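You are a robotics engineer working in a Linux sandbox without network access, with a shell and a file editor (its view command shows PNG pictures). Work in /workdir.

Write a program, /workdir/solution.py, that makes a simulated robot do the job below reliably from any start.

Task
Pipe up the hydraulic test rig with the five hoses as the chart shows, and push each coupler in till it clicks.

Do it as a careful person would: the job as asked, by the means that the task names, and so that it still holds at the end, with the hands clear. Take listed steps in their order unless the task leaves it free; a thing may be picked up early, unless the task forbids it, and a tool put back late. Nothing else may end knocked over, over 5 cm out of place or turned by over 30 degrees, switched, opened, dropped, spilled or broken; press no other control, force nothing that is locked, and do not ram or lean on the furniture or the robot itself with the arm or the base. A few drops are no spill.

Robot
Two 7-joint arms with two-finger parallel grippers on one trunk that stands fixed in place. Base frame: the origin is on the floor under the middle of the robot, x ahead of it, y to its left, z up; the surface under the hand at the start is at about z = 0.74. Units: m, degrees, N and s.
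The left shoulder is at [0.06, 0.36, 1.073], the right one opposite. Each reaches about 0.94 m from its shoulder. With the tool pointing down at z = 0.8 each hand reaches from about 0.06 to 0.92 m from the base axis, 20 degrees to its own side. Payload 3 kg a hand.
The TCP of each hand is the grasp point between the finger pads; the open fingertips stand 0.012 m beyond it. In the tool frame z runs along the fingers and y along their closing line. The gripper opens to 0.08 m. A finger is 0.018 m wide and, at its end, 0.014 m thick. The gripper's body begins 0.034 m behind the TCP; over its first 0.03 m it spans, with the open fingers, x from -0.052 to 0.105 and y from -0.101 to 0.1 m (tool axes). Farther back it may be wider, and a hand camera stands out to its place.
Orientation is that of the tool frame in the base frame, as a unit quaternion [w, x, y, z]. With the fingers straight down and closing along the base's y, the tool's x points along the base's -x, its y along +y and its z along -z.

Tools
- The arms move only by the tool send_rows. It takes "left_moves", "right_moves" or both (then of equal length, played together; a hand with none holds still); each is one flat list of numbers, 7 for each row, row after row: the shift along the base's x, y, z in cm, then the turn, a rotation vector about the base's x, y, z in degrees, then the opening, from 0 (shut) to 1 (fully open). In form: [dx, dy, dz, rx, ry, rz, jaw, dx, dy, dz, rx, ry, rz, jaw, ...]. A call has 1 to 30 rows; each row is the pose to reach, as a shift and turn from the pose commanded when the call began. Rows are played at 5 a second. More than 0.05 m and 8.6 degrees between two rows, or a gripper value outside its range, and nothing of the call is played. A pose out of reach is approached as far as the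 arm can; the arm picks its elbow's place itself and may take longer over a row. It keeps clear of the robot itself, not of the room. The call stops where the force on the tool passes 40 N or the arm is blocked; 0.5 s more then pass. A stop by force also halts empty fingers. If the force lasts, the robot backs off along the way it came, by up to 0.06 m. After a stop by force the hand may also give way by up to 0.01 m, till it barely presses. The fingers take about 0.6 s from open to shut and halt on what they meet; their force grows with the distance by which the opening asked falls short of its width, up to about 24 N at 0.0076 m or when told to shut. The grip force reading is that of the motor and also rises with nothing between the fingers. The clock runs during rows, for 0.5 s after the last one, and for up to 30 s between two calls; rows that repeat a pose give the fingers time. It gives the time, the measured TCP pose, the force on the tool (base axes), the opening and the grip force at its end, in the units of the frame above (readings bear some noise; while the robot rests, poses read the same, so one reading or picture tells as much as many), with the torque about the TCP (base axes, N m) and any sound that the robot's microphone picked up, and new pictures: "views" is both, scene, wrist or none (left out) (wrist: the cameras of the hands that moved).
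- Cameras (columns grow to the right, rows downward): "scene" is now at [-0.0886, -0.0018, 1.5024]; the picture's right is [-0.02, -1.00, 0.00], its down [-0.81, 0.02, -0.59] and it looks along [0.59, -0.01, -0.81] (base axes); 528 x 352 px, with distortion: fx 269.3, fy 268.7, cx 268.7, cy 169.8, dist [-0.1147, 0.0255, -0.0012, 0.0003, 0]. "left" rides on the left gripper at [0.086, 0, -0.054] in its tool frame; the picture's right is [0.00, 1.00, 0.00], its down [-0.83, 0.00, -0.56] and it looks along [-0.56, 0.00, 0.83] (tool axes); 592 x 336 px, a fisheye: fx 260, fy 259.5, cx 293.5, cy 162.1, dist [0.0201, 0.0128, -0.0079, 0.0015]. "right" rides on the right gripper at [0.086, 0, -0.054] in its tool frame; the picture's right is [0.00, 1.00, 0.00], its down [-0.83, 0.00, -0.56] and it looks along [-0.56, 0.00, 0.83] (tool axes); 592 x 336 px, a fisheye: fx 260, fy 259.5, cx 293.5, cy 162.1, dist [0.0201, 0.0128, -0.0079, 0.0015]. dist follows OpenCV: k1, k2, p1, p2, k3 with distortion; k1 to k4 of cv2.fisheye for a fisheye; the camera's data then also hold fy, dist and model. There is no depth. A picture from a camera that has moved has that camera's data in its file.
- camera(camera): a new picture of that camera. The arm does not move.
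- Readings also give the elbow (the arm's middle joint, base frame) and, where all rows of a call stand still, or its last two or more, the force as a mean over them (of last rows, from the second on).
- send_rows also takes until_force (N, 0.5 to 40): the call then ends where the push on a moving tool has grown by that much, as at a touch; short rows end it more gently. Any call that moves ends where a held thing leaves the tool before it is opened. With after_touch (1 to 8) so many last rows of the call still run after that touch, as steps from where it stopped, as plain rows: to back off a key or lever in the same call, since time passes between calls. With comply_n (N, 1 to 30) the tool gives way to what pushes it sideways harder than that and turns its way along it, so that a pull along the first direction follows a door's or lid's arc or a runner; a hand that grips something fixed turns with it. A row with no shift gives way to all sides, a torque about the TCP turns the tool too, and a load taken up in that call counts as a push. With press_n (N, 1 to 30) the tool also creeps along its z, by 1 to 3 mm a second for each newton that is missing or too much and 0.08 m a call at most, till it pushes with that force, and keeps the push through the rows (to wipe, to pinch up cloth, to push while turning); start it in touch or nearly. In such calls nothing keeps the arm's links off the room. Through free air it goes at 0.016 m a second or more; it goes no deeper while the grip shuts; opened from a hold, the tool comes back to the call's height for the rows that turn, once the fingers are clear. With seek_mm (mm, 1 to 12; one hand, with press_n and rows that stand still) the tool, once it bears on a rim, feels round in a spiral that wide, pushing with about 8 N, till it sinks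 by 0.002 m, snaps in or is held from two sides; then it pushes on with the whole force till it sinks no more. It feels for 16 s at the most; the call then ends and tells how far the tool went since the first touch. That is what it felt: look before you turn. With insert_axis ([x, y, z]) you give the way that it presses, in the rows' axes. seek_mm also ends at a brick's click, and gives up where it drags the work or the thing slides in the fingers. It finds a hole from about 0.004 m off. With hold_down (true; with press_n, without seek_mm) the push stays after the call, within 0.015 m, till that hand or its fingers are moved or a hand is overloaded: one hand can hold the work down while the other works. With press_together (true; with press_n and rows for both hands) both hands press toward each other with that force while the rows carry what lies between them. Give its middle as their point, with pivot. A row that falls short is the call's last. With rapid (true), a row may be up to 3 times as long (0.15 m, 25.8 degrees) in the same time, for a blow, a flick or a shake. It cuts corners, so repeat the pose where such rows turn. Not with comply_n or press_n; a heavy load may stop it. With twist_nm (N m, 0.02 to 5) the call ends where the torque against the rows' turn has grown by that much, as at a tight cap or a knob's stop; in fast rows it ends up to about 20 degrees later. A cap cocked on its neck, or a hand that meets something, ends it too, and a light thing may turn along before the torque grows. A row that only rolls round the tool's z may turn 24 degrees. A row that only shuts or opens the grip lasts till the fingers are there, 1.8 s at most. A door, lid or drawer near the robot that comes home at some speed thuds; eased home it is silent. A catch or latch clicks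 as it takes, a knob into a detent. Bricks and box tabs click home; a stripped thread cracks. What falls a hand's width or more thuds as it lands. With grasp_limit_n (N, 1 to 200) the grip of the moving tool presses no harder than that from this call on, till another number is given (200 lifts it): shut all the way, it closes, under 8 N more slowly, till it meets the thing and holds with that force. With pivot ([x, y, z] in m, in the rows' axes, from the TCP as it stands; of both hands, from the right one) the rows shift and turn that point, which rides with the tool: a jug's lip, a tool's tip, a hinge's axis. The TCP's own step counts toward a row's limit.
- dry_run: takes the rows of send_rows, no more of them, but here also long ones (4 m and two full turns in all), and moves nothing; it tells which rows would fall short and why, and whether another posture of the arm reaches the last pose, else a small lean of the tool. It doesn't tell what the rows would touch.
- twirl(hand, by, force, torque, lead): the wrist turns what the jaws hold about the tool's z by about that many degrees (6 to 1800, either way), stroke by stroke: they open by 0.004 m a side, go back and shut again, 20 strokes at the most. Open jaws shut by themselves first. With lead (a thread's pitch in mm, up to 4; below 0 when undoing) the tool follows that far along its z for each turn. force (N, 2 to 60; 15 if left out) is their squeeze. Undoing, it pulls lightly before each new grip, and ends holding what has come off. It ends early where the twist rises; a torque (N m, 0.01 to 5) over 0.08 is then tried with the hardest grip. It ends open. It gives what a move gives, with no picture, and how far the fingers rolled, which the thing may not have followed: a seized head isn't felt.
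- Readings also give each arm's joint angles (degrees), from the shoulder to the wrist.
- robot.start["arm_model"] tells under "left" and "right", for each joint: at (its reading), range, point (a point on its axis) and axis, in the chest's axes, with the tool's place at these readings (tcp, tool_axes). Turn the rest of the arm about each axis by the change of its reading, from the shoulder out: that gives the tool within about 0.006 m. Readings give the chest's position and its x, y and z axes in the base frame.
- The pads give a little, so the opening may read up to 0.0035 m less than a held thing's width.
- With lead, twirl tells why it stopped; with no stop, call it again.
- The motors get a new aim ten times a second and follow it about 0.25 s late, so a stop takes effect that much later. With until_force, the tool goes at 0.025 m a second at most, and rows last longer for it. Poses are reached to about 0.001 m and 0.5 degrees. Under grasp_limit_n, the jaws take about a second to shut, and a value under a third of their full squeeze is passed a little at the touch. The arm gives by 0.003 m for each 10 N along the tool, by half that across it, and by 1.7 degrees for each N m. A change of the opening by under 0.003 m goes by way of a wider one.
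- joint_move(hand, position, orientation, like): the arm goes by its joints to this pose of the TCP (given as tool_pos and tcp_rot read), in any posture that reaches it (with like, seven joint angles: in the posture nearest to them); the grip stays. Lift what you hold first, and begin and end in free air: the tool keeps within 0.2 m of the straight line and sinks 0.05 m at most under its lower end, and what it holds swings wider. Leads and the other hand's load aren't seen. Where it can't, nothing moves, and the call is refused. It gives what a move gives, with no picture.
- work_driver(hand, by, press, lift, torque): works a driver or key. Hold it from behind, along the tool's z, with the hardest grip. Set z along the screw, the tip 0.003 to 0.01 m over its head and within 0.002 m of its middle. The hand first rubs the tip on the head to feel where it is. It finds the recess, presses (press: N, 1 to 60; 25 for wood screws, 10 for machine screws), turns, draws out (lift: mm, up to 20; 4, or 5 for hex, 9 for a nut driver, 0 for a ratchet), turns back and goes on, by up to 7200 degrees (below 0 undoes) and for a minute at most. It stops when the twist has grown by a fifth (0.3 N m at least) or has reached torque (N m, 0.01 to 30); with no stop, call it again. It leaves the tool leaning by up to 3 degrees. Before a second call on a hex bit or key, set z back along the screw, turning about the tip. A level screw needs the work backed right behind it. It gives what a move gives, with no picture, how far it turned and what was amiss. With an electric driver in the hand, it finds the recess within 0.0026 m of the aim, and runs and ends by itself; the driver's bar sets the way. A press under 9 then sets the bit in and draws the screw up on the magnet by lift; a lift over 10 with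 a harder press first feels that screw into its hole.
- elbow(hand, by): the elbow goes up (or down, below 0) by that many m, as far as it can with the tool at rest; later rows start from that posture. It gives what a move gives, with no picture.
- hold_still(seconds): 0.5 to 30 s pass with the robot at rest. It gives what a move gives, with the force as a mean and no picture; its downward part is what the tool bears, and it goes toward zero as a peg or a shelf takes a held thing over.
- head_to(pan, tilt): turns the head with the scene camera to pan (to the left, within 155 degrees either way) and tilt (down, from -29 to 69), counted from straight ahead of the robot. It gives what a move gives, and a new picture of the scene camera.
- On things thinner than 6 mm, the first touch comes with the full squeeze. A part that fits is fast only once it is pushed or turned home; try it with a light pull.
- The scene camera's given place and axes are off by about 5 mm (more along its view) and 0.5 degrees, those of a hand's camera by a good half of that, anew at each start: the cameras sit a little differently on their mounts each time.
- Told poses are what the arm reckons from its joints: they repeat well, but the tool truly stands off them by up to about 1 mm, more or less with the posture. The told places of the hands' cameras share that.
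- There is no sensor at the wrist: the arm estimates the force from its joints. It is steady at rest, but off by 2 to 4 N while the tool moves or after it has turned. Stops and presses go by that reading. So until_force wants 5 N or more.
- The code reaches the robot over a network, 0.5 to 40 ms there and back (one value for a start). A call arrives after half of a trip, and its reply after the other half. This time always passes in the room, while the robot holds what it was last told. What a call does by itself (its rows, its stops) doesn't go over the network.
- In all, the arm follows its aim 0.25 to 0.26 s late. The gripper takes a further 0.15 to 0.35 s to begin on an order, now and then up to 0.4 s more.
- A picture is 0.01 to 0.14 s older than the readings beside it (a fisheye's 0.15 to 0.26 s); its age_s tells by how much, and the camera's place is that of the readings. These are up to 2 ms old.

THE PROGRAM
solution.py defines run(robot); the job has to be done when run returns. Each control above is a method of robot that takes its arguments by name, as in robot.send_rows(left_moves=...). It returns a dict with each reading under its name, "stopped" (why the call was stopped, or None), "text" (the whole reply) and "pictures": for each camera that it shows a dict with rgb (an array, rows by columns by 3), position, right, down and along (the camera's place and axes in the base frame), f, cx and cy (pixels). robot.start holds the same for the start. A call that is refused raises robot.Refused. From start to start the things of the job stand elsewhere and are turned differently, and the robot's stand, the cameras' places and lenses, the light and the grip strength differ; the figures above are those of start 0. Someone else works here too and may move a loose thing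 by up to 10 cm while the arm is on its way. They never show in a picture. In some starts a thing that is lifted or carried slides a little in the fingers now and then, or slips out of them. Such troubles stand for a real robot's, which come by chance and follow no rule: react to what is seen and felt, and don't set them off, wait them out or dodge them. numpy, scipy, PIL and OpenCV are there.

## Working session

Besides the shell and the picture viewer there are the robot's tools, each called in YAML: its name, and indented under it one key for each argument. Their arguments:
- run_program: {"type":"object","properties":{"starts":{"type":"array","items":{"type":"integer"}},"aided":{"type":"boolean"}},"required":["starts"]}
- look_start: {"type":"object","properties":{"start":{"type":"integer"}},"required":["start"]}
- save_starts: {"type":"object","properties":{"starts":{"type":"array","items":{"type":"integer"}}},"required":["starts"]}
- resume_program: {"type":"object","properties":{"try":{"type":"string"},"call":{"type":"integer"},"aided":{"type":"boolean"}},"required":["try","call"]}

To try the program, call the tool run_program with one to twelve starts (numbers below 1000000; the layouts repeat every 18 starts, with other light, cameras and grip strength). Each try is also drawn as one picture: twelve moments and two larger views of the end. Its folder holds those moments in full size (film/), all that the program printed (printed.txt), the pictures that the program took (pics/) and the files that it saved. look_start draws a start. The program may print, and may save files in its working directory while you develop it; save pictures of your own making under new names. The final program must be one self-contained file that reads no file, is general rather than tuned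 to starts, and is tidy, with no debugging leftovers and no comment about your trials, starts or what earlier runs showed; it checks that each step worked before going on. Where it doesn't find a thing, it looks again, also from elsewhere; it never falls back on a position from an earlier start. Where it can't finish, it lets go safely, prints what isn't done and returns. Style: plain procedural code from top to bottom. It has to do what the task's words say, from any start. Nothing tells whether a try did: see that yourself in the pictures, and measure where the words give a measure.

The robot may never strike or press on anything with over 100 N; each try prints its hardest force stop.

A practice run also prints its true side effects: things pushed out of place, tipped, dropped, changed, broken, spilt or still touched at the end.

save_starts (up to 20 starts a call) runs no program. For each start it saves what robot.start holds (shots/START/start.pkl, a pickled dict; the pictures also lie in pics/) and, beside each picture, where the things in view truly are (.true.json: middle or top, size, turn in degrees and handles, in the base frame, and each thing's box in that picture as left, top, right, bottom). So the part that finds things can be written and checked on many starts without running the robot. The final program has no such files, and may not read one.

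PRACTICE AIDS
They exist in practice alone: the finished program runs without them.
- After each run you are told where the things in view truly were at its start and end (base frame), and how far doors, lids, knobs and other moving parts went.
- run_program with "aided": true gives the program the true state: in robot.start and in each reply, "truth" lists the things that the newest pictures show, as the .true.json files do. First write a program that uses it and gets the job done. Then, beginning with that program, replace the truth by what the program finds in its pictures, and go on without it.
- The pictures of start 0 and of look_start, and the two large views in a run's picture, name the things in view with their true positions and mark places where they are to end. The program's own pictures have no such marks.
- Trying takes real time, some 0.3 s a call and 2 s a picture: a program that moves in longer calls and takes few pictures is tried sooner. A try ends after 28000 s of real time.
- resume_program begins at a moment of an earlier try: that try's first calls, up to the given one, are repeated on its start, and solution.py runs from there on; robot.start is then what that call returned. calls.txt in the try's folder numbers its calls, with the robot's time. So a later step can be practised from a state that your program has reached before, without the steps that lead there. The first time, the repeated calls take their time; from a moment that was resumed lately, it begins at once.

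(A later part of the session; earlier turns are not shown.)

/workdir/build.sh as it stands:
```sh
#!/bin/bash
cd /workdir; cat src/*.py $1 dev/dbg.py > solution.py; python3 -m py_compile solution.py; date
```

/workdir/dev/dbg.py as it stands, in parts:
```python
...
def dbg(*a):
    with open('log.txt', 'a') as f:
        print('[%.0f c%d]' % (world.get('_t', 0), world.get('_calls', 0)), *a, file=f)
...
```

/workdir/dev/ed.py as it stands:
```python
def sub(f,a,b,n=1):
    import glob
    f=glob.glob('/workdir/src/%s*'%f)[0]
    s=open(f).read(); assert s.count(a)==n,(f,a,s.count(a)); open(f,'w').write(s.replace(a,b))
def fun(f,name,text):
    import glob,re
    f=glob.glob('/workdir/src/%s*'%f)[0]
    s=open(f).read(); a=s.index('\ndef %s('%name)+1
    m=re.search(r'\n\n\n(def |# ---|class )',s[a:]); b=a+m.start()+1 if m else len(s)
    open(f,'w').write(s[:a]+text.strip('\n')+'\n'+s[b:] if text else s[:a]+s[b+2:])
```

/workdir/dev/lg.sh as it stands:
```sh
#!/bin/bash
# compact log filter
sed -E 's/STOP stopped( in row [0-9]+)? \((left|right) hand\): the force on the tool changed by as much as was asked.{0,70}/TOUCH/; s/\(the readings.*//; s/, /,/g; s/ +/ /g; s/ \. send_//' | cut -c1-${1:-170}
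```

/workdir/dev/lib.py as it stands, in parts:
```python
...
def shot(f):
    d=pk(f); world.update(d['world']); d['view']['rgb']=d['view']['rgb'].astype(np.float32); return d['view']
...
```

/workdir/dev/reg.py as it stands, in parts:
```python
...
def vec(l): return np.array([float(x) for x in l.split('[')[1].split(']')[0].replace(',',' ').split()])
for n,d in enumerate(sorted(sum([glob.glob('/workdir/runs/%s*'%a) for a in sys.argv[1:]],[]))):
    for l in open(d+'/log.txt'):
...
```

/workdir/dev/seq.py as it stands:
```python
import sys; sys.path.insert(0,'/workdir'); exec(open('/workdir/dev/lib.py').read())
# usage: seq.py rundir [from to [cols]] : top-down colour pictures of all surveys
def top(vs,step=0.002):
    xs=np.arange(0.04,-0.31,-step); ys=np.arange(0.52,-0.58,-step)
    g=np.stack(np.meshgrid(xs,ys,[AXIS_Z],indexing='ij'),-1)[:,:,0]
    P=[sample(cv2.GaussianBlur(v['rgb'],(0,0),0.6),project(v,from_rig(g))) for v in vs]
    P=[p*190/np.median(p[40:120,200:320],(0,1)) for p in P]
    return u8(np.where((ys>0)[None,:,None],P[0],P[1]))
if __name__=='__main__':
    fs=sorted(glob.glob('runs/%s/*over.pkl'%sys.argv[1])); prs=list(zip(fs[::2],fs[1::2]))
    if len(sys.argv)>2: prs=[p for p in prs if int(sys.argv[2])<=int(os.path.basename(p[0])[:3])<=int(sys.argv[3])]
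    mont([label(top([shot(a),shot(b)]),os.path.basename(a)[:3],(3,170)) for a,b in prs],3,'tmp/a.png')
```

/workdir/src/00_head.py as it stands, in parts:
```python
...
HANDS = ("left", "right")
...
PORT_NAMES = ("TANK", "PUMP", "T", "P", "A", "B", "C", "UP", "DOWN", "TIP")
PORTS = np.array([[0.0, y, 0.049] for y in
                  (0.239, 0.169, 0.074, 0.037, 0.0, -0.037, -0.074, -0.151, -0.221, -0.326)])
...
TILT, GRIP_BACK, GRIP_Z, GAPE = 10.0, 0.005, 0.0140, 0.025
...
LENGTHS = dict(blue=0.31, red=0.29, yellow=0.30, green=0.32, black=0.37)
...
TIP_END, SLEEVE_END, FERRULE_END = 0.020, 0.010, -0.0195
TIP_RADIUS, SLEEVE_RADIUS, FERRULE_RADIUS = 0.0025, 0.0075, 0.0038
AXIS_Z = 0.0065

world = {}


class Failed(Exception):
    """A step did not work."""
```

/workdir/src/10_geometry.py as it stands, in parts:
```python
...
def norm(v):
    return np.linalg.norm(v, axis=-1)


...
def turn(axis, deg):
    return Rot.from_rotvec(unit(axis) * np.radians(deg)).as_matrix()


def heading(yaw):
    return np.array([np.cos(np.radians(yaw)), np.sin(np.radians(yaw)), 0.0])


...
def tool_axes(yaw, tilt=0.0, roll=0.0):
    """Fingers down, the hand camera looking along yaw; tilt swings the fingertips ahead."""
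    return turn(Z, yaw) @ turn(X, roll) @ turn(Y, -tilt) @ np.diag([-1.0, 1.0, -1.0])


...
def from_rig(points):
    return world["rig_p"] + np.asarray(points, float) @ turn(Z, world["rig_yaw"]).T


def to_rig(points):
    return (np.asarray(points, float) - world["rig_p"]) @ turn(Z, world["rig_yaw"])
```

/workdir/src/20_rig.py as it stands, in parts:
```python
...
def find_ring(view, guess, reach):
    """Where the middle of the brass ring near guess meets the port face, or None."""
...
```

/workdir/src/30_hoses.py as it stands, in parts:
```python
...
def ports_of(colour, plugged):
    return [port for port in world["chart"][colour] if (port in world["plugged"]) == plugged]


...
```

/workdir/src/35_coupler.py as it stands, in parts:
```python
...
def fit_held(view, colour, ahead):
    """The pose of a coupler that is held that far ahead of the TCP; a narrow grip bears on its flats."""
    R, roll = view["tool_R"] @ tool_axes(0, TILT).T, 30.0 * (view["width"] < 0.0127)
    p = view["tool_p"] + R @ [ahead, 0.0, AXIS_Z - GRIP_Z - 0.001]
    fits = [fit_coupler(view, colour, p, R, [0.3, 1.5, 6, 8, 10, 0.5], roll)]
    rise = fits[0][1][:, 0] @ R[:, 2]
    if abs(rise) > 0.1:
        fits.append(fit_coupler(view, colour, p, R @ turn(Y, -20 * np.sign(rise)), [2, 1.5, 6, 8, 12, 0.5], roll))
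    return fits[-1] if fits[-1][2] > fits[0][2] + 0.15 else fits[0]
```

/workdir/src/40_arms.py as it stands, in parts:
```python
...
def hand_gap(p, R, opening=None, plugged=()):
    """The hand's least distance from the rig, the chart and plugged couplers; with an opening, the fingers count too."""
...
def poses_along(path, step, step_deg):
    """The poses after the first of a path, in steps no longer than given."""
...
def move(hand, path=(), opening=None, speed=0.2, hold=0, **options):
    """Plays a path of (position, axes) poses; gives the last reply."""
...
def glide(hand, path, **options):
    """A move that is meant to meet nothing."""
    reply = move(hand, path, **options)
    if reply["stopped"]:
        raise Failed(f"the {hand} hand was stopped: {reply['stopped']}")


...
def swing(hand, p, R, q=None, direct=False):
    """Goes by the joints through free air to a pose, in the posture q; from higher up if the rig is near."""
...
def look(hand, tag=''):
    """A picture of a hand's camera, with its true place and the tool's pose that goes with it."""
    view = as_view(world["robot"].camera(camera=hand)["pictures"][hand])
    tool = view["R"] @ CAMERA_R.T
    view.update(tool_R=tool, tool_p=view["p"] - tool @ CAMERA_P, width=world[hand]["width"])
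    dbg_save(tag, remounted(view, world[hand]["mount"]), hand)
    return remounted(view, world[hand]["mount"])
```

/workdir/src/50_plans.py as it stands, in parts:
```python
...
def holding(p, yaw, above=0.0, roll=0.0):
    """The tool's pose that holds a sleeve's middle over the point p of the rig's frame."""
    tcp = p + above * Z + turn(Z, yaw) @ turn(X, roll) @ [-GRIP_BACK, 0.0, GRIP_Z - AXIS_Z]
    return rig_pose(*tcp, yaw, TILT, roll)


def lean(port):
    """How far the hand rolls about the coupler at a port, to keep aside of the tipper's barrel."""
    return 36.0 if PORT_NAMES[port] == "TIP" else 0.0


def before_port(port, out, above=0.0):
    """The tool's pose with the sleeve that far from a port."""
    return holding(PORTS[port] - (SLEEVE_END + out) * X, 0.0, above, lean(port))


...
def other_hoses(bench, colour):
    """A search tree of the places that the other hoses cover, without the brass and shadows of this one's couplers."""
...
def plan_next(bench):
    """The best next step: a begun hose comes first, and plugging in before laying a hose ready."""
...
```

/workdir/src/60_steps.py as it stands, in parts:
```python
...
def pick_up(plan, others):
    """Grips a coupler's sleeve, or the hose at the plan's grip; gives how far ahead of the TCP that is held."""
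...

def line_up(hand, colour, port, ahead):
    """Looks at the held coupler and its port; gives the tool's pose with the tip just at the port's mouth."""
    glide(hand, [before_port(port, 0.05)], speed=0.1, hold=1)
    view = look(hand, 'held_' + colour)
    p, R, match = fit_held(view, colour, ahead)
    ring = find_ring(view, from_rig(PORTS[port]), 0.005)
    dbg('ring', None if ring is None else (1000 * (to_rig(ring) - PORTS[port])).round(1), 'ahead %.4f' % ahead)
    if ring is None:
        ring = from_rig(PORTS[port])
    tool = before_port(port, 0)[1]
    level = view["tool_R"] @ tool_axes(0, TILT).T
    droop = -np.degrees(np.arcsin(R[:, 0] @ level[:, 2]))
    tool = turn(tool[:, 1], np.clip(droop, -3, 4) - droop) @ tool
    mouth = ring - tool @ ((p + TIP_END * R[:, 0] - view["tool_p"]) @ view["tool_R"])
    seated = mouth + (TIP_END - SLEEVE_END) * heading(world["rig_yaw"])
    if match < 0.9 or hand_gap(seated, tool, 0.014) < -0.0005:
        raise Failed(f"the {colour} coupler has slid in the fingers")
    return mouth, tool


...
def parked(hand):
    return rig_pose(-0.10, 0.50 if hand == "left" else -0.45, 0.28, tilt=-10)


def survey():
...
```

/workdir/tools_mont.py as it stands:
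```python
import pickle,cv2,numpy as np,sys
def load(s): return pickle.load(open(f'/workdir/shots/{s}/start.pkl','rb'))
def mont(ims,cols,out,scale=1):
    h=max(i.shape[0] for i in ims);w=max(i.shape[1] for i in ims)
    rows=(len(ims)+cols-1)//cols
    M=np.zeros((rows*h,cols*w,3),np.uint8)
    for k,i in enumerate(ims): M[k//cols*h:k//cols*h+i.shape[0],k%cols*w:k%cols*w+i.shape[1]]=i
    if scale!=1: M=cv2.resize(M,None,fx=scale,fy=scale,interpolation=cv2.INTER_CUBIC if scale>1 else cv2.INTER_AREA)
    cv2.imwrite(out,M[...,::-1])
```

```bash
cd /workdir && cat dev/t5.py | head -40; grep -A12 "pic 56 held" runs/013_start6/log.txt | sed -E 's/ q( -?[0-9]+){7}//' | cut -c1-420
```

```text
from lib import *
def qm(q): return Rot.from_quat([q[1],q[2],q[3],q[0]]).as_matrix()
V=[];rel=[]
for f in sorted(glob.glob('runs/00[3-7]*/*.pkl')):
    d=pk(f)
    for h in HANDS:
        if h in d['pictures']:
            v=as_view(d['pictures'][h]);p=np.array(d[h+'_tool_pos']);R=qm(d[h+'_tcp_rot']);rel.append(np.r_[(v['p']-p)@R,(R.T@v['R'])[:,2]])
print(np.median(rel,0),np.std(rel,0))
cp=np.median(rel,0)[:3]*[1,0,1];al=unit(np.median(rel,0)[3:]*[1,0,1]);cR=np.c_[Y,np.cross(al,Y),al]
for s in range(20):
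    d=load(s)
    for h in HANDS: V.append((dict(as_view(d['pictures'][h]),p=cp,R=cR),d[h+'_grip_width']))
for f in ['runs/004_start0/013_c.pkl','runs/003_start0/009_c.pkl','runs/007_start4/002_drag.pkl','runs/007_start4/005_over.pkl']:
    d=pk(f);V.append((dict(as_view(d['pictures']['left']),p=cp,R=cR),d['left_grip_width']))
def edges(w,g):
    zb,yo,zt,ys=g;P=[];N=[];x=.0088
    for s in (1,-1):
        for a,b,n in [((x,.0015,zb),(x,.006,zb),(0,0,1)),((x,yo,zt+.003),(x,yo,zb-.002),(0,1,0)),((x-.002,ys,zt),(-x+.002,ys,zt),(0,1,0)),((-x,.001,zt),(-x,.0055,zt),(0,0,-1))]:
            P.append((np.linspace(a,b,8)+[0,w/2,0])*[1,s,1]);N.append(np.tile(np.array(n)*[1,s,1],(8,1)))
    return np.array(P),np.array(N)
def measure(v,w,g):
    P,N=edges(w,g);px=project(v,P);t=unit(np.gradient(px,axis=1));n=np.stack([-t[...,1],t[...,0]],-1);n*=np.sign(((project(v,P+N*1e-3)-px)*n).sum(-1))[...,None]
    P=P.reshape(-1,3);n=n.reshape(-1,2);gray=cv2.GaussianBlur(v['rgb'].mean(-1),(0,0),.8)
    G=np.array(list(itertools.product(np.arange(-.011,.0111,.0006),np.arange(-.011,.0111,.0006),np.arange(-.012,.0121,.0015))))
    q=project(v,P-(G@v['R'].T)[:,None]);sc=np.clip(sample(gray,q+2.5*n)-sample(gray,q-2.5*n),-20,60).mean(1);k=sc.argmax()
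    o=np.arange(-3,3.01,.1);L=q[k][:,None]+o[:,None]*n[:,None];gr=sample(gray,L+n[:,None],cv2.INTER_CUBIC)-sample(gray,L-n[:,None],cv2.INTER_CUBIC)
    return L[np.arange(len(L)),gr.argmax(1)],n*(gr.max(1)>15)[:,None],G[k]
g=np.array([.012,.0094,-.003,.0087])
M=[measure(v,w,g) for v,w in V]
def fit(i,g):
    v,w=V[i];px,n,t=M[i];P=edges(w,g)[0].reshape(-1,3)
    return least_squares(lambda m:np.r_[((project(remounted(v,m),P)-px)*n).sum(1)/.5,m/np.repeat([.003,.005],3)],np.r_[t,0,0,0],loss='soft_l1',x_scale=1e-3)

def rr(i,m,g):
    v,w=V[i];px,n,t=M[i];P=edges(w,g)[0].reshape(-1,3)
    return np.r_[((project(remounted(v,m),P)-px)*n).sum(1)/.5,m/np.array([.002,.002,.004,.004,.004,.004])]
ms=[np.r_[m[2],0,0,0] for m in M]
for it in range(12):
    H=np.zeros((4,4));b=np.zeros(4);S=[]
[516 c308] pic 56 held_red left
[516 c308] fit red [-0.   0.1  1.   1.1  1.6  0. ] sharp 1.98 tone 0.84 0.62
[516 c308] ring [ 0.   0.  -0.4] ahead 0.0055
[518 c309]    . send_ l [-34.3, 169.6, 55.8] F [-1.9, -0.7, 1.9] w 0.0135 34.1 
[520 c310]    . send_ l [-21.6, 169.2, 56.4] F [2.1, -0.6, -1.5] w 0.0135 34.3 STOP stopped in row 8 (left hand): the force on the tool changed by as much as was asked; the commanded pose now lies on the row's line, as far along as th
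[520 c310] depth [3.9 0.3 0.2] offset [-0.2 -0.7  0.4]
[522 c311]    . send_ l [-16.4, 169.2, 56.0] F [0.2, 0.2, -0.3] w 0.0135 33.9 STOP stopped in row 6 (left hand): the force on the tool changed by as much as was asked; the commanded pose now lies on the row's line, as far along as th heard: snap
[522 c311] pushed [ 9.1  0.3 -0.2] True
[523 c312]    . send_ l [-17.8, 169.0, 55.9] F [-4.7, -0.4, 0.8] w 0.0135 34.4 STOP stopped in row 3 (left hand): the force on the tool changed by as much as was asked; the commanded pose now lies on the row's line, as far along as th
[523 c312] pull True [-1.4 -0.2 -0.1]
[525 c313]    . send_ l [-16.7, 169.1, 55.8] F [0.1, -0.4, -1.4] w 0.0215 0.1 
[526 c314]    . send_ l [-26.3, 170.0, 84.6] F [1.3, 2.3, -1.9] w 0.0215 0.2 
[527 c315]    . send_ l [-65.7, 169.3, 195.3] F [1.9, 1.1, -0.7] w 0.0215 0.1 
```

```bash
cd /workdir && cat > dev/res.py <<'E'

# ---- resume harness
def restore(robot, pat):
    import glob, pickle
    best = None
    for f in glob.glob('/workdir/runs/%s.pkl' % pat):
        d = pickle.load(open(f, 'rb')); w = d['world']
        e = abs(w['_t'] - robot.start['time_s']) + 1000 * sum(norm(w[h]['p'] - robot.start[h + '_tool_pos']) for h in HANDS)
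        if best is None or e < best[0]: best = (e, f, d)
    world.update(best[2]['world'], robot=robot)
    dbg('restored', best[:2])
    return best[2]['hand'], best[1][:-4].split('_')[-1]
def true_held(hand, colour):
    v = look(hand, 'probe_' + colour)
    R0 = v['tool_R'] @ tool_axes(0, TILT).T; p0 = v['tool_p'] + R0 @ [0, 0, AXIS_Z - GRIP_Z]
    o = min([o for o in world['_truth'] if o['name'] == colour + ' hose coupler'], key=lambda o: norm(o['centre'] - p0))
    dbg('TRUE in hand', (1000 * (o['centre'] - p0) @ R0).round(1), 'pitch', 90 - o['tilt'], 'rig', (1000 * to_rig(o['centre'])).round(1))
E
cat > tmp/x.py <<'E'
def run(robot):
    hand, colour = restore(robot, '013_*/*held*')
    arm, inward = world[hand], heading(world["rig_yaw"])
    port = int(np.abs(PORTS[:, 1] - to_rig(arm['p'])[1]).argmin())
    mouth, tool = line_up(hand, colour, port, 0.0058)
    mouth = mouth + 0.0015 * Z + 0.0015 * Y
    glide(hand, [(mouth - 0.004 * inward, tool)], speed=0.1)
    true_held(hand, colour)
    r = move(hand, [], hold=20, press_n=18, seek_mm=4, insert_axis=inward.tolist())
    dbg('TEXT', r['stopped'], 'depth', (1000 * (arm['p'] - mouth)).round(1))
    true_held(hand, colour)
E
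./build.sh "dev/res.py tmp/x.py"
```

```text
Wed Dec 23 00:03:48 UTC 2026
```

resume_program:
  try: "013_start6"
  call: 30
  aided: true

```text
start 6: the program ran to its end; ended at 55 s after 6 calls; force stops 0; side effects: green hose b is still touched; picture: runs/014_start6/film.png
truly, at the start (base frame, m): blue hose middle [0.415, 0.248, 0.744]; blue hose coupler middle [0.414, 0.398, 0.746], turned 54.0 degrees; blue hose coupler middle [0.417, 0.098, 0.746], turned 58.0 degrees; red hose middle [0.647, 0.291, 0.746]; red hose coupler middle [0.71, 0.417, 0.746], turned -31.0 degrees; red hose coupler middle [0.607, 0.157, 0.746], turned 125.0 degrees; yellow hose middle [0.559, -0.122, 0.744]; yellow hose coupler middle [0.608, 0.014, 0.746], turned 41.0 degrees; yellow hose coupler middle [0.509, -0.258, 0.746], turned 31.0 degrees; green hose middle [0.507, 0.219, 0.744]; green hose coupler middle [0.486, 0.373, 0.746], turned 56.0 degrees; green hose coupler middle [0.529, 0.066, 0.746], turned 94.0 degrees; black hose middle [0.466, -0.232, 0.744]; black hose coupler middle [0.433, -0.055, 0.746], turned 72.0 degrees; black hose coupler middle [0.498, -0.409, 0.746], turned 106.0 degrees
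truly, at the end (base frame, m): blue hose middle [0.415, 0.248, 0.744]; blue hose coupler middle [0.414, 0.398, 0.746], turned 54.0 degrees; blue hose coupler middle [0.417, 0.098, 0.746], turned 58.0 degrees; red hose middle [0.647, 0.291, 0.746]; red hose coupler middle [0.71, 0.417, 0.746], turned -31.0 degrees; red hose coupler middle [0.607, 0.157, 0.746], turned 125.0 degrees; yellow hose middle [0.559, -0.122, 0.744]; yellow hose coupler middle [0.608, 0.014, 0.746], turned 41.0 degrees; yellow hose coupler middle [0.509, -0.258, 0.746], turned 31.0 degrees; green hose middle [0.536, -0.084, 0.758]; green hose coupler middle [0.46, 0.049, 0.746], turned 21.0 degrees; green hose coupler middle [0.648, -0.165, 0.788], turned -101.0 degrees; black hose middle [0.466, -0.232, 0.744]; black hose coupler middle [0.433, -0.055, 0.746], turned 72.0 degrees; black hose coupler middle [0.498, -0.409, 0.746], turned 106.0 degrees; hose chart middle [0.908, -0.11, 0.873], turned -96.0 degrees
```

```bash
cd /workdir && sed -E 's/ q( -?[0-9]+){7}//' runs/014_start6/log.txt | cut -c1-600
```

```text
[46 c31] restored (np.float64(0.6191147129556438), '/workdir/runs/013_start6/010_held_green.pkl')
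[47 c32]    . send_ r [-65.4, -221.0, 56.3] F [1.1, 0.1, 2.9] w 0.0132 34.5 
[47 c33] pic 1 held_green right
[47 c33] fit green [-0.   0.  -1.7  6.7 -6.9 -0. ] sharp 1.82 tone 0.76 0.93
[47 c33] fit green [ 0.2  0.1 -1.5  7.5  7.2 -0. ] sharp 1.87 tone 0.75 0.90
[47 c33] ring [-0.   0.5  0. ] ahead 0.0058
[49 c34]    . send_ r [-29.1, -218.9, 60.1] F [0.2, -0.1, 3.4] w 0.0132 33.9 
[49 c35] pic 2 probe_green right
[49 c35] TRUE in hand [ 6.  -0.8 -2.4] pitch -7 rig [ -23.  -219.4   50.4]
[55 c36]    . send_ r [-17.7, -220.6, 58.6] F [-0.5, -0.3, 2.5] w 0.0118 34.2 STOP stopped in row 20 (right hand): it sank and bears again, or is held from two sides; the commanded pose is now the measured one the right tool went since the first touch: [0.0083, -0.0015, -0.0013]
[55 c36] TEXT stopped in row 20 (right hand): it sank and bears again, or is held from two sides; the commanded pose is now the measured one depth [ 7.3 -1.5 -1.4]
[55 c37] pic 3 probe_green right
[55 c37] TRUE in hand [ 6.4 -1.  -3.5] pitch -6 rig [ -12.  -221.4   47.4]
```

```bash
cd /workdir && cat > tmp/e.py <<'E'
exec(open('/workdir/dev/ed.py').read())
fun('60','line_up','''
def line_up(hand, colour, port, ahead):
    """Looks at the held coupler and its port; gives the tool's pose with the coupler level and its tip at the port's mouth."""
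    glide(hand, [before_port(port, 0.05)], speed=0.1, hold=1)
    view = look(hand, 'held_' + colour)
    p, R, match = fit_held(view, colour, ahead)
    ring = find_ring(view, from_rig(PORTS[port]), 0.005)
    dbg('ring', None if ring is None else (1000 * (to_rig(ring) - PORTS[port])).round(1), 'ahead %.4f' % ahead)
    if ring is None:
        ring = from_rig(PORTS[port])
    tip = (p + TIP_END * R[:, 0] - view["tool_p"]) @ view["tool_R"]
    rise = np.degrees(np.arcsin(R[:, 0] @ view["tool_R"] @ tool_axes(0, TILT)[2]))
    for left in range(5) if match > 0.9 else ():
        tool = before_port(port, 0)[1] @ turn(Y, rise - left)
        if hand_gap(ring - tool @ tip + (TIP_END - SLEEVE_END) * heading(world["rig_yaw"]), tool, 0.014) > 0:
            dbg('rise %.1f left %d' % (rise, left))
            return ring - tool @ tip, tool
    raise Failed(f"the {colour} coupler has slid in the fingers")
''')
sub('35','''    return fits[-1] if fits[-1][2] > fits[0][2] + 0.15 else fits[0]''','''    p, axes, match = fits[-1] if fits[-1][2] > fits[0][2] + 0.15 else fits[0]
    return p, turn(R[:, 1], -ROUNDED_EDGES) @ axes, match''')
sub('00','''AXIS_Z = 0.0065
''','''AXIS_Z = 0.0065
# Seen from behind, its rounded edges make it seem to droop by so many degrees.
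ROUNDED_EDGES = 2.2
''')
E
python3 tmp/e.py; ./build.sh "dev/res.py tmp/x.py"; cat > tmp/t.py <<'E'
import sys; sys.path.insert(0,'/workdir'); exec(open('/workdir/dev/lib.py').read())
shot('runs/013_start6/010_held_green.pkl')
for port in range(10):
    out=[]
    for rise in (-10,-5,0,3,6,9,12,15,20):
        R0=before_port(port,0)[1]; tool=R0@turn(Y,rise)
        mid=np.array([0.005,0,AXIS_Z-GRIP_Z])@tool_axes(0,TILT)
        out.append(1000*hand_gap(from_rig(PORTS[port]-0.01*X)-tool@mid,tool,0.014))
    print(PORT_NAMES[port],np.round(out,1))
E
python3 tmp/t.py
```

```text
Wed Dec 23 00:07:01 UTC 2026
TANK [ 3.7  3.8  0.9 -1.2 -3.5 -4.6 -6.3 -7.3 -9.1]
PUMP [ 3.7  3.8  2.4  0.  -2.3 -4.6 -6.3 -7.3 -9.1]
T [3.7 3.8 4.1 4.2 4.4 4.6 3.9 2.7 1.1]
P [3.7 3.8 4.1 4.2 4.4 4.6 3.9 2.7 1.1]
A [3.7 3.8 4.1 4.2 4.4 4.6 3.9 2.7 1.1]
B [3.7 3.8 4.1 4.2 4.4 4.6 3.9 2.7 0.3]
C [3.7 3.8 4.1 4.2 4.4 4.6 3.9 2.7 0.3]
UP [ 3.7  3.8  4.   2.4  0.7 -1.1 -3.1 -5.2 -7.1]
DOWN [ 3.7  3.8  4.   2.4  0.7 -1.1 -3.1 -5.2 -7.1]
TIP [ 3.7  3.8  4.1  4.2  3.4  2.6  1.4  0.3 -4.8]
```

resume_program:
  try: "013_start6"
  call: 30
  aided: true

```text
start 6: the program ran to its end; ended at 55 s after 6 calls; force stops 0; side effects: green hose b is still touched; picture: runs/015_start6/film.png
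truly, at the start (base frame, m): blue hose middle [0.415, 0.248, 0.744]; blue hose coupler middle [0.414, 0.398, 0.746], turned 54.0 degrees; blue hose coupler middle [0.417, 0.098, 0.746], turned 58.0 degrees; red hose middle [0.647, 0.291, 0.746]; red hose coupler middle [0.71, 0.417, 0.746], turned -31.0 degrees; red hose coupler middle [0.607, 0.157, 0.746], turned 125.0 degrees; yellow hose middle [0.559, -0.122, 0.744]; yellow hose coupler middle [0.608, 0.014, 0.746], turned 41.0 degrees; yellow hose coupler middle [0.509, -0.258, 0.746], turned 31.0 degrees; green hose middle [0.507, 0.219, 0.744]; green hose coupler middle [0.486, 0.373, 0.746], turned 56.0 degrees; green hose coupler middle [0.529, 0.066, 0.746], turned 94.0 degrees; black hose middle [0.466, -0.232, 0.744]; black hose coupler middle [0.433, -0.055, 0.746], turned 72.0 degrees; black hose coupler middle [0.498, -0.409, 0.746], turned 106.0 degrees
truly, at the end (base frame, m): blue hose middle [0.415, 0.248, 0.744]; blue hose coupler middle [0.414, 0.398, 0.746], turned 54.0 degrees; blue hose coupler middle [0.417, 0.098, 0.746], turned 58.0 degrees; red hose middle [0.647, 0.291, 0.746]; red hose coupler middle [0.71, 0.417, 0.746], turned -31.0 degrees; red hose coupler middle [0.607, 0.157, 0.746], turned 125.0 degrees; yellow hose middle [0.559, -0.122, 0.744]; yellow hose coupler middle [0.608, 0.014, 0.746], turned 41.0 degrees; yellow hose coupler middle [0.509, -0.258, 0.746], turned 31.0 degrees; green hose middle [0.539, -0.085, 0.761]; green hose coupler middle [0.465, 0.049, 0.746], turned 21.0 degrees; green hose coupler middle [0.651, -0.165, 0.789], turned -94.0 degrees; black hose middle [0.466, -0.232, 0.744]; black hose coupler middle [0.433, -0.055, 0.746], turned 72.0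 degrees; black hose coupler middle [0.498, -0.409, 0.746], turned 106.0 degrees; hose chart middle [0.908, -0.11, 0.873], turned -96.0 degrees
```

```bash
cd /workdir && sed -E 's/ q( -?[0-9]+){7}//' $(ls -d runs/* | tail -1)/log.txt | cut -c1-400 | grep -v pic
```

```text
[46 c31] restored (np.float64(0.6191147129556438), '/workdir/runs/013_start6/010_held_green.pkl')
[47 c32]    . send_ r [-65.4, -221.0, 56.3] F [1.1, 0.1, 2.9] w 0.0132 34.5 
[47 c33] fit green [ 0.   0.  -1.8  6.9 -6.7 -0. ] sharp 1.86 tone 0.76 0.92
[47 c33] fit green [ 0.2  0.1 -1.6  7.3  7.  -0. ] sharp 1.90 tone 0.75 0.89
[47 c33] ring [-0.   0.3  0.1] ahead 0.0058
[47 c33] rise 8.9 left 0
[48 c34]    . send_ r [-28.1, -219.4, 62.2] F [0.1, -0.2, 3.4] w 0.0132 34.3 
[48 c35] TRUE in hand [ 7.  -0.6 -2.8] pitch -2 rig [ -22.  -219.4   51.4]
[55 c36]    . send_ r [-13.4, -220.8, 60.5] F [-0.3, -1.0, 1.6] w 0.0118 34.7 STOP stopped in row 20 (right hand): it sank and bears again, or is held from two sides; the commanded pose is now the measured one the right tool went since the first touch: [0.0118, -0.0015, -0.0011] heard: snap
[55 c36] TEXT stopped in row 20 (right hand): it sank and bears again, or is held from two sides; the commanded pose is now the measured one depth [10.7 -1.6 -1.1]
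[55 c37] TRUE in hand [ 6.3 -1.  -4.2] pitch -2 rig [  -9.  -221.4   48.4]
```

```bash
cd /workdir && cat > dev/drape.py <<'E'
import sys,re; sys.path.insert(0,'/workdir'); exec(open('/workdir/dev/lib.py').read())
for d in sorted(sum([glob.glob('/workdir/runs/%s*'%a) for a in sys.argv[1:]],[])):
    for l in open(d+'/log.txt'):
        m=re.search(r'PLAN (\d+) connect (\w+) (\w+) \[(.*?)\] (\w+) far \[(.*?)\]',l)
        if not m: continue
        n,hand,col=int(m.group(1)),m.group(2),m.group(3)
        fs=[f for f in sorted(glob.glob(d+'/*.pkl')) if int(os.path.basename(f)[:3])>n+1]
        held=[f for f in fs[:5] if 'held_'+col in f]
        if not held: continue
        shot(held[0])
        if ports_of(col,True): continue
        port=PORTS[PORT_NAMES.index(m.group(5))]
        def tail():
            c=[to_rig(o['centre']) for o in world['_truth'] if o['name']==col+' hose coupler']; c=[p for p in c if norm(p-port)>.1]
            return c[0] if c else None
        t1=tail(); ov=[f for f in fs if 'over' in f and f>held[0]][:2]; t2=None
        for f in ov: shot(f); t2=tail() if tail() is not None else t2
        fm=lambda p:'-' if p is None else '(%d,%d%s)'%(p[0]*1000,p[1]*1000,'' if len(p)<3 or abs(p[2]-.0065)<.004 else ',z%d'%(p[2]*1000))
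        A=lambda s:np.array(s.split(),float)
        print(d[14:].replace('_start','/'),n,hand[0],col[:3],m.group(5),'from',fm(A(m.group(4))),'plan',fm(A(m.group(6))),'held',fm(t1),'after',fm(t2) if ports_of(col,True) else 'FAIL')
E
python3 dev/drape.py 012 013
```

```text
012/0 9 r yel UP from (-132,-144) plan (-180,40) held (-229,41) after FAIL
012/0 15 r yel UP from (-96,-158) plan (-180,40) held (-302,-127,z-62) after (-290,-134,z-13)
012/0 21 l red PUMP from (-165,-21) plan (-160,-21) held (-226,-14) after (-233,18)
012/0 72 r gre DOWN from (-141,99) plan (-160,1) held (-169,11) after (-169,2)
012/1 7 r yel UP from (-177,-152) plan (-160,50) held (-164,47) after (-166,46)
012/1 15 r bla TIP from (-131,-405) plan (-160,-50) held (-155,-53) after (-151,-54)
012/1 24 l blu TANK from (-217,-49) plan (-180,37) held (-303,240,z-73) after (-294,239,z-24)
012/1 38 r gre DOWN from (-163,-145) plan (-180,-8) held (-302,-203,z-83) after (-299,-219,z-32)
012/11 9 r yel UP from (-55,-347) plan (-200,26) held (-304,-152,z-64) after (-293,-152,z-14)
012/11 13 r bla TIP from (-122,-332) plan (-180,-58) held (-146,-129) after (-148,-124)
012/11 42 r gre DOWN from (-155,29) plan (-160,1) held (-225,-6) after (-221,-23)
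012/11 52 l blu TANK from (-109,423) plan (-180,37) held (-208,24) after (-204,40)
012/11 61 l red PUMP from (-162,236) plan (-200,4) held (-221,-16) after (-212,3)
012/4 11 r bla TIP from (-136,-466) plan (-180,-58) held (-198,-53) after (-199,-60)
012/4 19 l blu T from (-161,386) plan (-160,286) held (-195,290) after (-191,274)
012/4 42 l red PUMP from (-204,11) plan (-200,4) held (-178,-42) after FAIL
012/4 46 r yel UP from (-197,-24) plan (-180,40) held (-226,37) after (-220,19)
012/4 59 r gre DOWN from (-213,87) plan (-180,-8) held (-231,1) after (-222,-23)
012/4 69 l red PUMP from (-118,371) plan (-200,4) held (-214,-10) after (-209,1)
013/0 11 l blu TANK from (-215,24) plan (-200,49) held (-302,222,z-76) after (-296,227,z-24)
013/0 17 r yel UP from (-160,-17) plan (-200,26) held (-236,36) after (-223,13)
013/0 28 l red PUMP from (-132,44) plan (-160,-21) held (-297,76,z-36) after FAIL
013/0 32 r red PUMP from (-227,156) plan (-160,-21) held (-259,-6) after FAIL
013/0 45 r gre DOWN from (-163,-15) plan (-160,1) held (-296,-203,z-85) after FAIL
013/1 7 l blu TANK from (-217,-49) plan (-160,27) held (-178,15) after (-176,24)
013/1 15 r yel UP from (-178,-152) plan (-160,50) held (-165,47) after (-167,46)
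013/1 23 r bla TIP from (-131,-405) plan (-180,-58) held (-301,-324,z-136) after (-304,-326,z-87)
013/1 33 r gre DOWN from (-163,-137) plan (-160,1) held (-103,-4) after (-104,-3)
013/1 39 r red PUMP from (-166,57) plan (-180,-10) held (-209,-35) after (-202,-11)
013/2 7 r bla C from (-121,-48) plan (-160,-350) held (-185,-359) after (-186,-348)
013/2 15 l blu TANK from (-235,-109) plan (-160,27) held (-192,24) after (-192,32)
013/2 25 l red P from (-152,1) plan (-160,227) held (-195,234) after (-193,214)
013/2 37 r yel UP from (-139,-300) plan (-200,26) held (-209,49) after (-203,30)
013/2 47 r gre DOWN from (-164,-142) plan (-160,1) held (-143,15) after (-146,11)
013/4 7 r gre DOWN from (-142,-32) plan (-160,1) held (-183,13) after (-187,8)
013/4 19 r red PUMP from (-95,38) plan (-220,22) held (-190,-8) after (-191,-7)
013/4 29 l blu TANK from (-170,-4) plan (-160,27) held (-197,39) after (-200,40)
013/4 41 r yel UP from (-175,184) plan (-180,40) held (-194,49) after (-191,37)
013/4 49 r bla TIP from (-137,-466) plan (-160,-50) held (-154,-36) after (-155,-41)
013/5 7 l blu TANK from (-202,26) plan (-200,49) held (-220,25) after (-212,44)
013/5 15 l red PUMP from (-95,347) plan (-200,4) held (-218,-17) after FAIL
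013/5 19 l red PUMP from (-221,-6) plan (-200,4) held (-300,148,z-53) after (-289,152,z-4)
013/5 29 r gre DOWN from (-165,100) plan (-160,1) held (-187,-3) after (-184,-6)
013/5 41 r yel UP from (-173,186) plan (-160,50) held (-184,46) after FAIL
013/5 45 r yel UP from (-161,-62) plan (-160,50) held (-186,58) after (-187,43)
013/5 55 r bla TIP from (-129,-476) plan (-180,-58) held (-301,-318,z-136) after FAIL
013/5 63 r bla TIP from (-198,-329) plan (-180,-58) held (-303,-270,z-128) after (-305,-292,z-83)
013/6 7 r gre DOWN from (-131,8) plan (-160,1) held (-203,5) after FAIL
013/6 11 r gre DOWN from (-199,40) plan (-160,1) held (-202,3) after (-198,-14)
013/6 19 r yel UP from (-153,-314) plan (-160,50) held (-190,44) after (-189,38)
013/6 27 r bla TIP from (-163,-467) plan (-160,-50) held (-169,-58) after (-172,-58)
013/6 37 l blu TANK from (-249,41) plan (-160,27) held (-184,11) after FAIL
013/6 41 l blu TANK from (-163,303) plan (-160,27) held (-188,11) after FAIL
013/6 45 l blu TANK from (-188,17) plan (-160,27) held (-201,29) after (-201,38)
013/6 53 l red PUMP from (-200,129) plan (-200,4) held (-224,-32) after (-213,-8)
```

```bash
cd /workdir && grep -A14 "PLAN 11 " runs/013_start0/log.txt | dev/lg.sh 150 | cut -c1-150; sed -n 46,58p runs/013_start0/calls.txt | tr '\n' ';'; grep -A12 "PLAN 23 " runs/013_start1/log.txt | dev/lg.sh 150 | cut -c1-150; python3 dev/seq.py 013_start1 19 50
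```

```text
[93 c47] PLAN 11 connect left blue [-0.215 0.024] TANK far [-0.2 0.049] cost 11.1
[109 c48] . joint r [-100.5,-449.9,280.1] F [0.2,0.2,-1.2] w 0.0 18.7 q -5 -25 0 150 -1 65 -5 
[112 c49] . joint l [-215.1,29.4,128.4] F [1.0,-1.1,0.0] w 0.0 18.6 q -12 -16 70 163 57 25 -88 
[114 c50] l [-215.0,29.2,59.0] F [0.9,-0.5,-0.4] w 0.033 0.0 q 7 13 38 166 5 -2 -53 
[114 c51] pic 13 close_blue left
[114 c51] fit blue [-3.1 0.8 -0. 1.2 -0.4 0.6] sharp 2.11 tone 0.97 0.78
[115 c52] l [-214.1,32.4,30.4] F [1.6,-1.1,0.3] w 0.033 0.0 q 18 19 27 164 5 -8 -54 
[118 c53] l [-213.6,32.2,13.4] F [0.0,0.1,0.3] w 0.033 0.1 q 22 23 23 162 6 -11 -55 TOUCH
[118 c53] touch 0.0134
[120 c54] l [-213.6,32.2,13.4] F [0.0,0.1,-0.4] w 0.0141 23.8 q 22 23 23 162 6 -11 -55 
[126 c55] l [-140.3,25.2,187.3] F [0.3,-3.3,-1.7] w 0.0139 24.4 q -92 14 132 156 -35 31 70 
[130 c56] l [-65.6,239.4,55.6] F [-0.9,-2.6,-0.9] w 0.0139 24.2 q -139 -17 163 155 67 1 -41 
[131 c57] l [-65.4,238.9,56.6] F [-0.5,-2.9,-1.4] w 0.0139 23.8 q -139 -16 163 155 67 1 -41 
[131 c58] pic 14 held_blue left
[131 c58] fit blue [-0. 0.1 1. 2.6 0.6 0. ] sharp 2.06 tone 0.68 0.74
46 93.3 s camera;47 93.3 s camera;48 109.3 s joint_move;49 112.2 s joint_move;50 113.9 s send_rows;51 113.9 s camera;52 115.2 s send_rows;53 118.4 s send_rows;54 120.1 s send_rows;55 126.2 s send_rows;56 130.0 s send_rows;57 130.9 s send_rows;58 130.9 s camera;[166 c111] PLAN 23 connect right black [-0.131 -0.405] TIP far [-0.18 -0.058] cost 2.5
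[169 c112] . joint l [-100.2,500.2,280.3] F [0.7,-1.4,-0.6] w 0.0 22.9 q -9 -2 -13 127 -5 64 -20 
[173 c113] . joint r [-131.1,-400.1,259.2] F [-0.5,0.9,-0.5] w 0.0 25.5 q 116 42 -112 145 34 58 71 
[175 c114] . joint r [-130.3,-399.8,128.8] F [-0.4,-1.5,1.3] w 0.0 24.9 q 94 35 -81 149 44 37 68 
[176 c115] r [-130.7,-400.4,59.0] F [-0.7,-0.5,0.9] w 0.033 0.0 q 77 37 -60 146 54 28 63 
[176 c116] pic 25 close_black right
[176 c116] fit black [-3.8 0.6 -0. 0.6 -0.2 -0.4] sharp 2.27 tone 0.97 0.92
[177 c117] r [-130.2,-396.4,29.8] F [-1.1,-1.7,0.7] w 0.033 0.1 q 71 40 -52 144 59 26 61 
[180 c118] r [-130.2,-396.5,13.4] F [-0.1,0.6,0.1] w 0.033 0.1 q 68 42 -48 143 62 24 59 TOUCH
[180 c118] touch 0.0134
[182 c119] r [-129.8,-396.5,13.9] F [0.0,0.8,-0.5] w 0.0137 33.6 q 68 42 -49 143 61 24 60 
[187 c120] r [-120.6,62.2,303.3] F [-0.2,2.1,-0.5] w 0.0134 33.1 q 110 22 -66 115 36 40 31 
[192 c121] r [-64.9,-330.8,54.4] F [-0.7,1.7,-1.7] w 0.0122 32.8 q 55 36 -51 135 96 59 -68 
```

View /workdir/tmp/a.png

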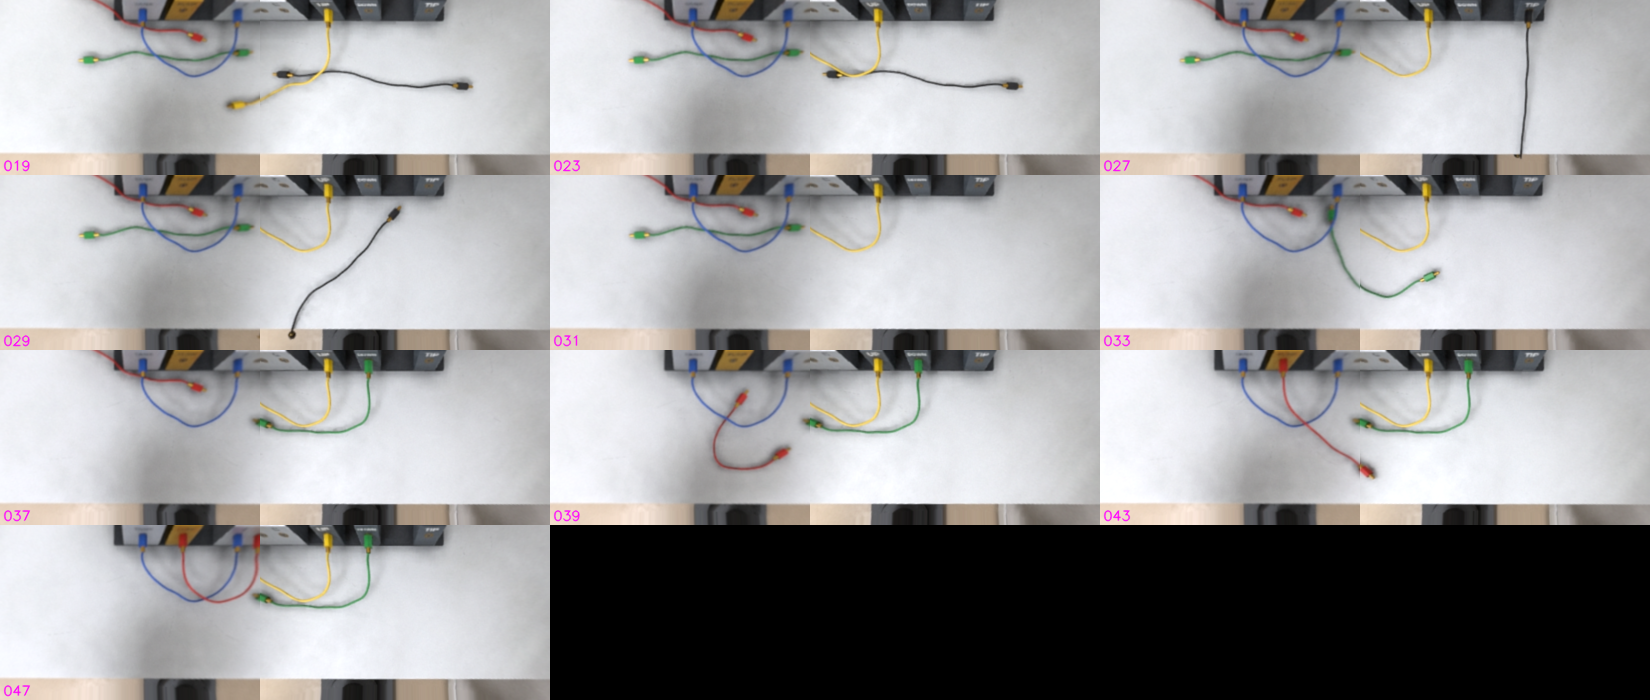

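```bash
cd /workdir && cat >> dev/res.py <<'E'
def true_hose(colour, hand):
    world['robot'].camera(camera='scene')
    dbg('TRUE hand', (1000 * to_rig(world[hand]['p'])).round(), *[((1000 * to_rig(o['centre'])).round(), o.get('tilt')) for o in world['_truth'] if o['name'].startswith(colour) and norm(o['centre'] - world[hand]['p']) > .03])
E
cat > tmp/x.py <<'E'
def run(robot):
    restore(robot, '013_*/*over')
    bench = survey()
    plan = plan_next(bench)
    hand = plan['hand']; colour, idle = plan["end"]["colour"], HANDS[plan["hand"] == "left"]
    others = other_hoses(bench, colour)
    swing(idle, *parked(idle))
    pick_up(plan, others)
    poses = poses_along([world[hand]['aim']] + plan['way'], 0.03, 8)
    for k in range(0, len(poses), 4):
        glide(hand, poses[k:k + 4], speed=0.151)
        true_hose(colour, hand)
E
./build.sh "dev/res.py tmp/x.py"
```

```text
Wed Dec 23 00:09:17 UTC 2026
```

resume_program:
  try: "013_start1"
  call: 111
  aided: true

```text
start 1: the program ran to its end; ended at 194 s after 31 calls; force stops 0; side effects: black hose b is still touched; picture: runs/016_start1/film.png
truly, at the start (base frame, m): blue hose middle [0.415, 0.152, 0.744]; blue hose coupler middle [0.438, 0.3, 0.746], turned 44.0 degrees; blue hose coupler middle [0.393, 0.004, 0.746], turned 49.0 degrees; red hose middle [0.616, 0.316, 0.747]; red hose coupler middle [0.675, 0.444, 0.746], turned 5.0 degrees; red hose coupler middle [0.577, 0.182, 0.746], turned 119.0 degrees; yellow hose middle [0.509, -0.212, 0.745]; yellow hose coupler middle [0.431, -0.093, 0.746], turned 18.0 degrees; yellow hose coupler middle [0.556, -0.349, 0.746], turned 169.0 degrees; green hose middle [0.538, 0.246, 0.744]; green hose coupler middle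 [0.53, 0.4, 0.746], turned 51.0 degrees; green hose coupler middle [0.546, 0.091, 0.746], turned 89.0 degrees; black hose middle [0.493, -0.168, 0.744]; black hose coupler middle [0.503, 0.011, 0.746], turned 67.0 degrees; black hose coupler middle [0.48, -0.348, 0.746], turned 82.0 degrees
truly, at the end (base frame, m): blue hose middle [0.531, 0.207, 0.776]; blue hose coupler middle [0.6, 0.13, 0.79], turned 82.0 degrees; blue hose coupler middle [0.6, 0.295, 0.789], turned 110.0 degrees; red hose middle [0.616, 0.316, 0.747]; red hose coupler middle [0.675, 0.444, 0.746], turned 5.0 degrees; red hose coupler middle [0.577, 0.182, 0.746], turned 119.0 degrees; yellow hose middle [0.532, -0.028, 0.777]; yellow hose coupler middle [0.6, -0.095, 0.79], turned -81.0 degrees; yellow hose coupler middle [0.6, 0.056, 0.789], turned 97.0 degrees; green hose middle [0.538, 0.246, 0.744]; green hose coupler middle [0.53, 0.4, 0.746], turned 51.0 degrees; green hose coupler middle [0.546, 0.091, 0.746], turned 89.0 degrees; black hose middle [0.394, -0.233, 0.739]; black hose coupler middle [0.312, -0.202, 0.613], turned 28.0 degrees; black hose coupler middle [0.553, -0.269, 0.786], turned -98.0 degrees
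```

```bash
cd /workdir && grep -E "TRUE|CRASH|Error" $(ls -d runs/* | tail -1)/log.txt | sed 's/array//g; s/\.\([], ]\)/\1/g' | dev/lg.sh
```

```text
[181 c121] TRUE hand [-131 -401 129] (([-122,-243, 55]),None) (([-108, -74, 7]),90)
[182 c123] TRUE hand [-126 -317 160] (([-133,-201, 60]),None) (([-105, -56, 7]),91)
[183 c125] TRUE hand [-119 -207 201] (([-172,-114, 99]),None) (([-97,-27, 7]),90)
[185 c127] TRUE hand [-112 -96 242] (([-175, -51, 122]),None) (([-100, -19, 7]),90)
[186 c129] TRUE hand [-105 14 282] (([-164, 20, 147]),None) (([-98, -9, 9]),70)
[188 c131] TRUE hand [-100 73 299] (([-224, 81, 181]),None) (([-321, 82, 29]),25)
[189 c133] TRUE hand [-100 -21 238] (([-210, 12, 113]),None) (([-280, 48, -47]),14)
[190 c135] TRUE hand [-100 -117 178] (([-216, -55, 70]),None) (([-285, 18, -75]),23)
[191 c137] TRUE hand [-102 -216 127] (([-231,-217, 21]),None) (([-287,-253,-133]),16)
[193 c139] TRUE hand [-110 -331 105] (([-236,-278, 9]),None) (([-291,-240,-143]),8)
[194 c141] TRUE hand [ -64 -330 55] (([-216,-288, -1]),None) (([-298,-257,-127]),9)
```

```bash
cd /workdir && cat > tmp/x.py <<'E'
def tail(colour, hand):
    world['robot'].camera(camera='scene')
    c = [o for o in world['_truth'] if o['name'] == colour + ' hose coupler' and norm(o['centre'] - world[hand]['p']) > .05]
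    return '%s t%d' % ((1000 * to_rig(c[0]['centre'])).round().astype(int), c[0]['tilt']) if c else '-'
def run(robot):
    restore(robot, '013_*/*over')
    bench = survey()
    plan = plan_next(bench)
    hand = plan['hand']; colour, idle = plan["end"]["colour"], HANDS[plan["hand"] == "left"]
    others = other_hoses(bench, colour)
    swing(idle, *parked(idle))
    pick_up(plan, others)
    glide(hand, plan['way'][:2])
    first = plan['port']; second = [p for p in world['chart'][colour] if p != first][0]; s = np.sign(first - second)
    L = LENGTHS[colour]; y0 = PORTS[first, 1]
    P = lambda x, y: np.array([x, y, AXIS_Z])
    for depth, off, start in [(d, o, st) for o in (0.11,) for d in (0.16, 0.20) for st in ((-0.06, -0.15), (-0.15, -0.15), (-0.06, 0.0), (-0.06, 0.1))]:
        glide(hand, [holding(P(start[0], y0 + s * start[1]), 0.0, 0.2)], speed=0.15)
        t0 = tail(colour, hand)
        aside = np.sqrt((L - 0.08) ** 2 - (depth - 0.07) ** 2) * s
        top = P(off - depth, y0 + aside + 0.1 * s)
        glide(hand, [holding(top, 0.0, L - 0.07)], speed=0.15)
        glide(hand, [holding(top, 0.0, L - 0.11)], speed=0.025)
        t1 = tail(colour, hand)
        glide(hand, [holding(P(0.07 - depth, (top[1] + 2 * y0) / 3), 0.0, 0.12, lean(first)), before_port(first, 0.07, 0.05), before_port(first, 0.05)], speed=0.15)
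        dbg('TRUE', depth, start, t0, '|', t1, '|', tail(colour, hand), 'y plan %.3f top %.3f' % (y0 + aside, top[1]))
        glide(hand, [before_port(first, 0.07, 0.1)])
E
./build.sh "dev/res.py tmp/x.py"
```

```text
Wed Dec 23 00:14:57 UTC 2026
```

resume_program:
  try: "013_start1"
  call: 111
  aided: true

```text
start 1: the program ran to its end; ended at 232 s after 40 calls; force stops 0; side effects: black hose b is still touched; pressed on wallx- with the arm or base; picture: runs/017_start1/film.png
truly, at the start (base frame, m): blue hose middle [0.415, 0.152, 0.744]; blue hose coupler middle [0.438, 0.3, 0.746], turned 44.0 degrees; blue hose coupler middle [0.393, 0.004, 0.746], turned 49.0 degrees; red hose middle [0.616, 0.316, 0.747]; red hose coupler middle [0.675, 0.444, 0.746], turned 5.0 degrees; red hose coupler middle [0.577, 0.182, 0.746], turned 119.0 degrees; yellow hose middle [0.509, -0.212, 0.745]; yellow hose coupler middle [0.431, -0.093, 0.746], turned 18.0 degrees; yellow hose coupler middle [0.556, -0.349, 0.746], turned 169.0 degrees; green hose middle [0.538, 0.246, 0.744]; green hose coupler middle [0.53, 0.4, 0.746], turned 51.0 degrees; green hose coupler middle [0.546, 0.091, 0.746], turned 89.0 degrees; black hose middle [0.493, -0.168, 0.744]; black hose coupler middle [0.503, 0.011, 0.746], turned 67.0 degrees; black hose coupler middle [0.48, -0.348, 0.746], turned 82.0 degrees
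truly, at the end (base frame, m): blue hose middle [0.531, 0.207, 0.776]; blue hose coupler middle [0.6, 0.13, 0.79], turned 82.0 degrees; blue hose coupler middle [0.6, 0.295, 0.789], turned 110.0 degrees; red hose middle [0.616, 0.316, 0.747]; red hose coupler middle [0.675, 0.444, 0.746], turned 5.0 degrees; red hose coupler middle [0.577, 0.182, 0.746], turned 119.0 degrees; yellow hose middle [0.532, -0.028, 0.777]; yellow hose coupler middle [0.6, -0.095, 0.79], turned -81.0 degrees; yellow hose coupler middle [0.6, 0.056, 0.789], turned 97.0 degrees; green hose middle [0.538, 0.246, 0.744]; green hose coupler middle [0.53, 0.4, 0.746], turned 52.0 degrees; green hose coupler middle [0.546, 0.091, 0.746], turned 89.0 degrees; black hose middle [0.408, -0.02, 0.794]; black hose coupler middle [0.388, 0.136, 0.746], turned -12.0 degrees; black hose coupler middle [0.516, -0.102, 0.873], turned -96.0 degrees; hose chart middle [0.899, 0.104, 0.873], turned -90.0 degrees
```

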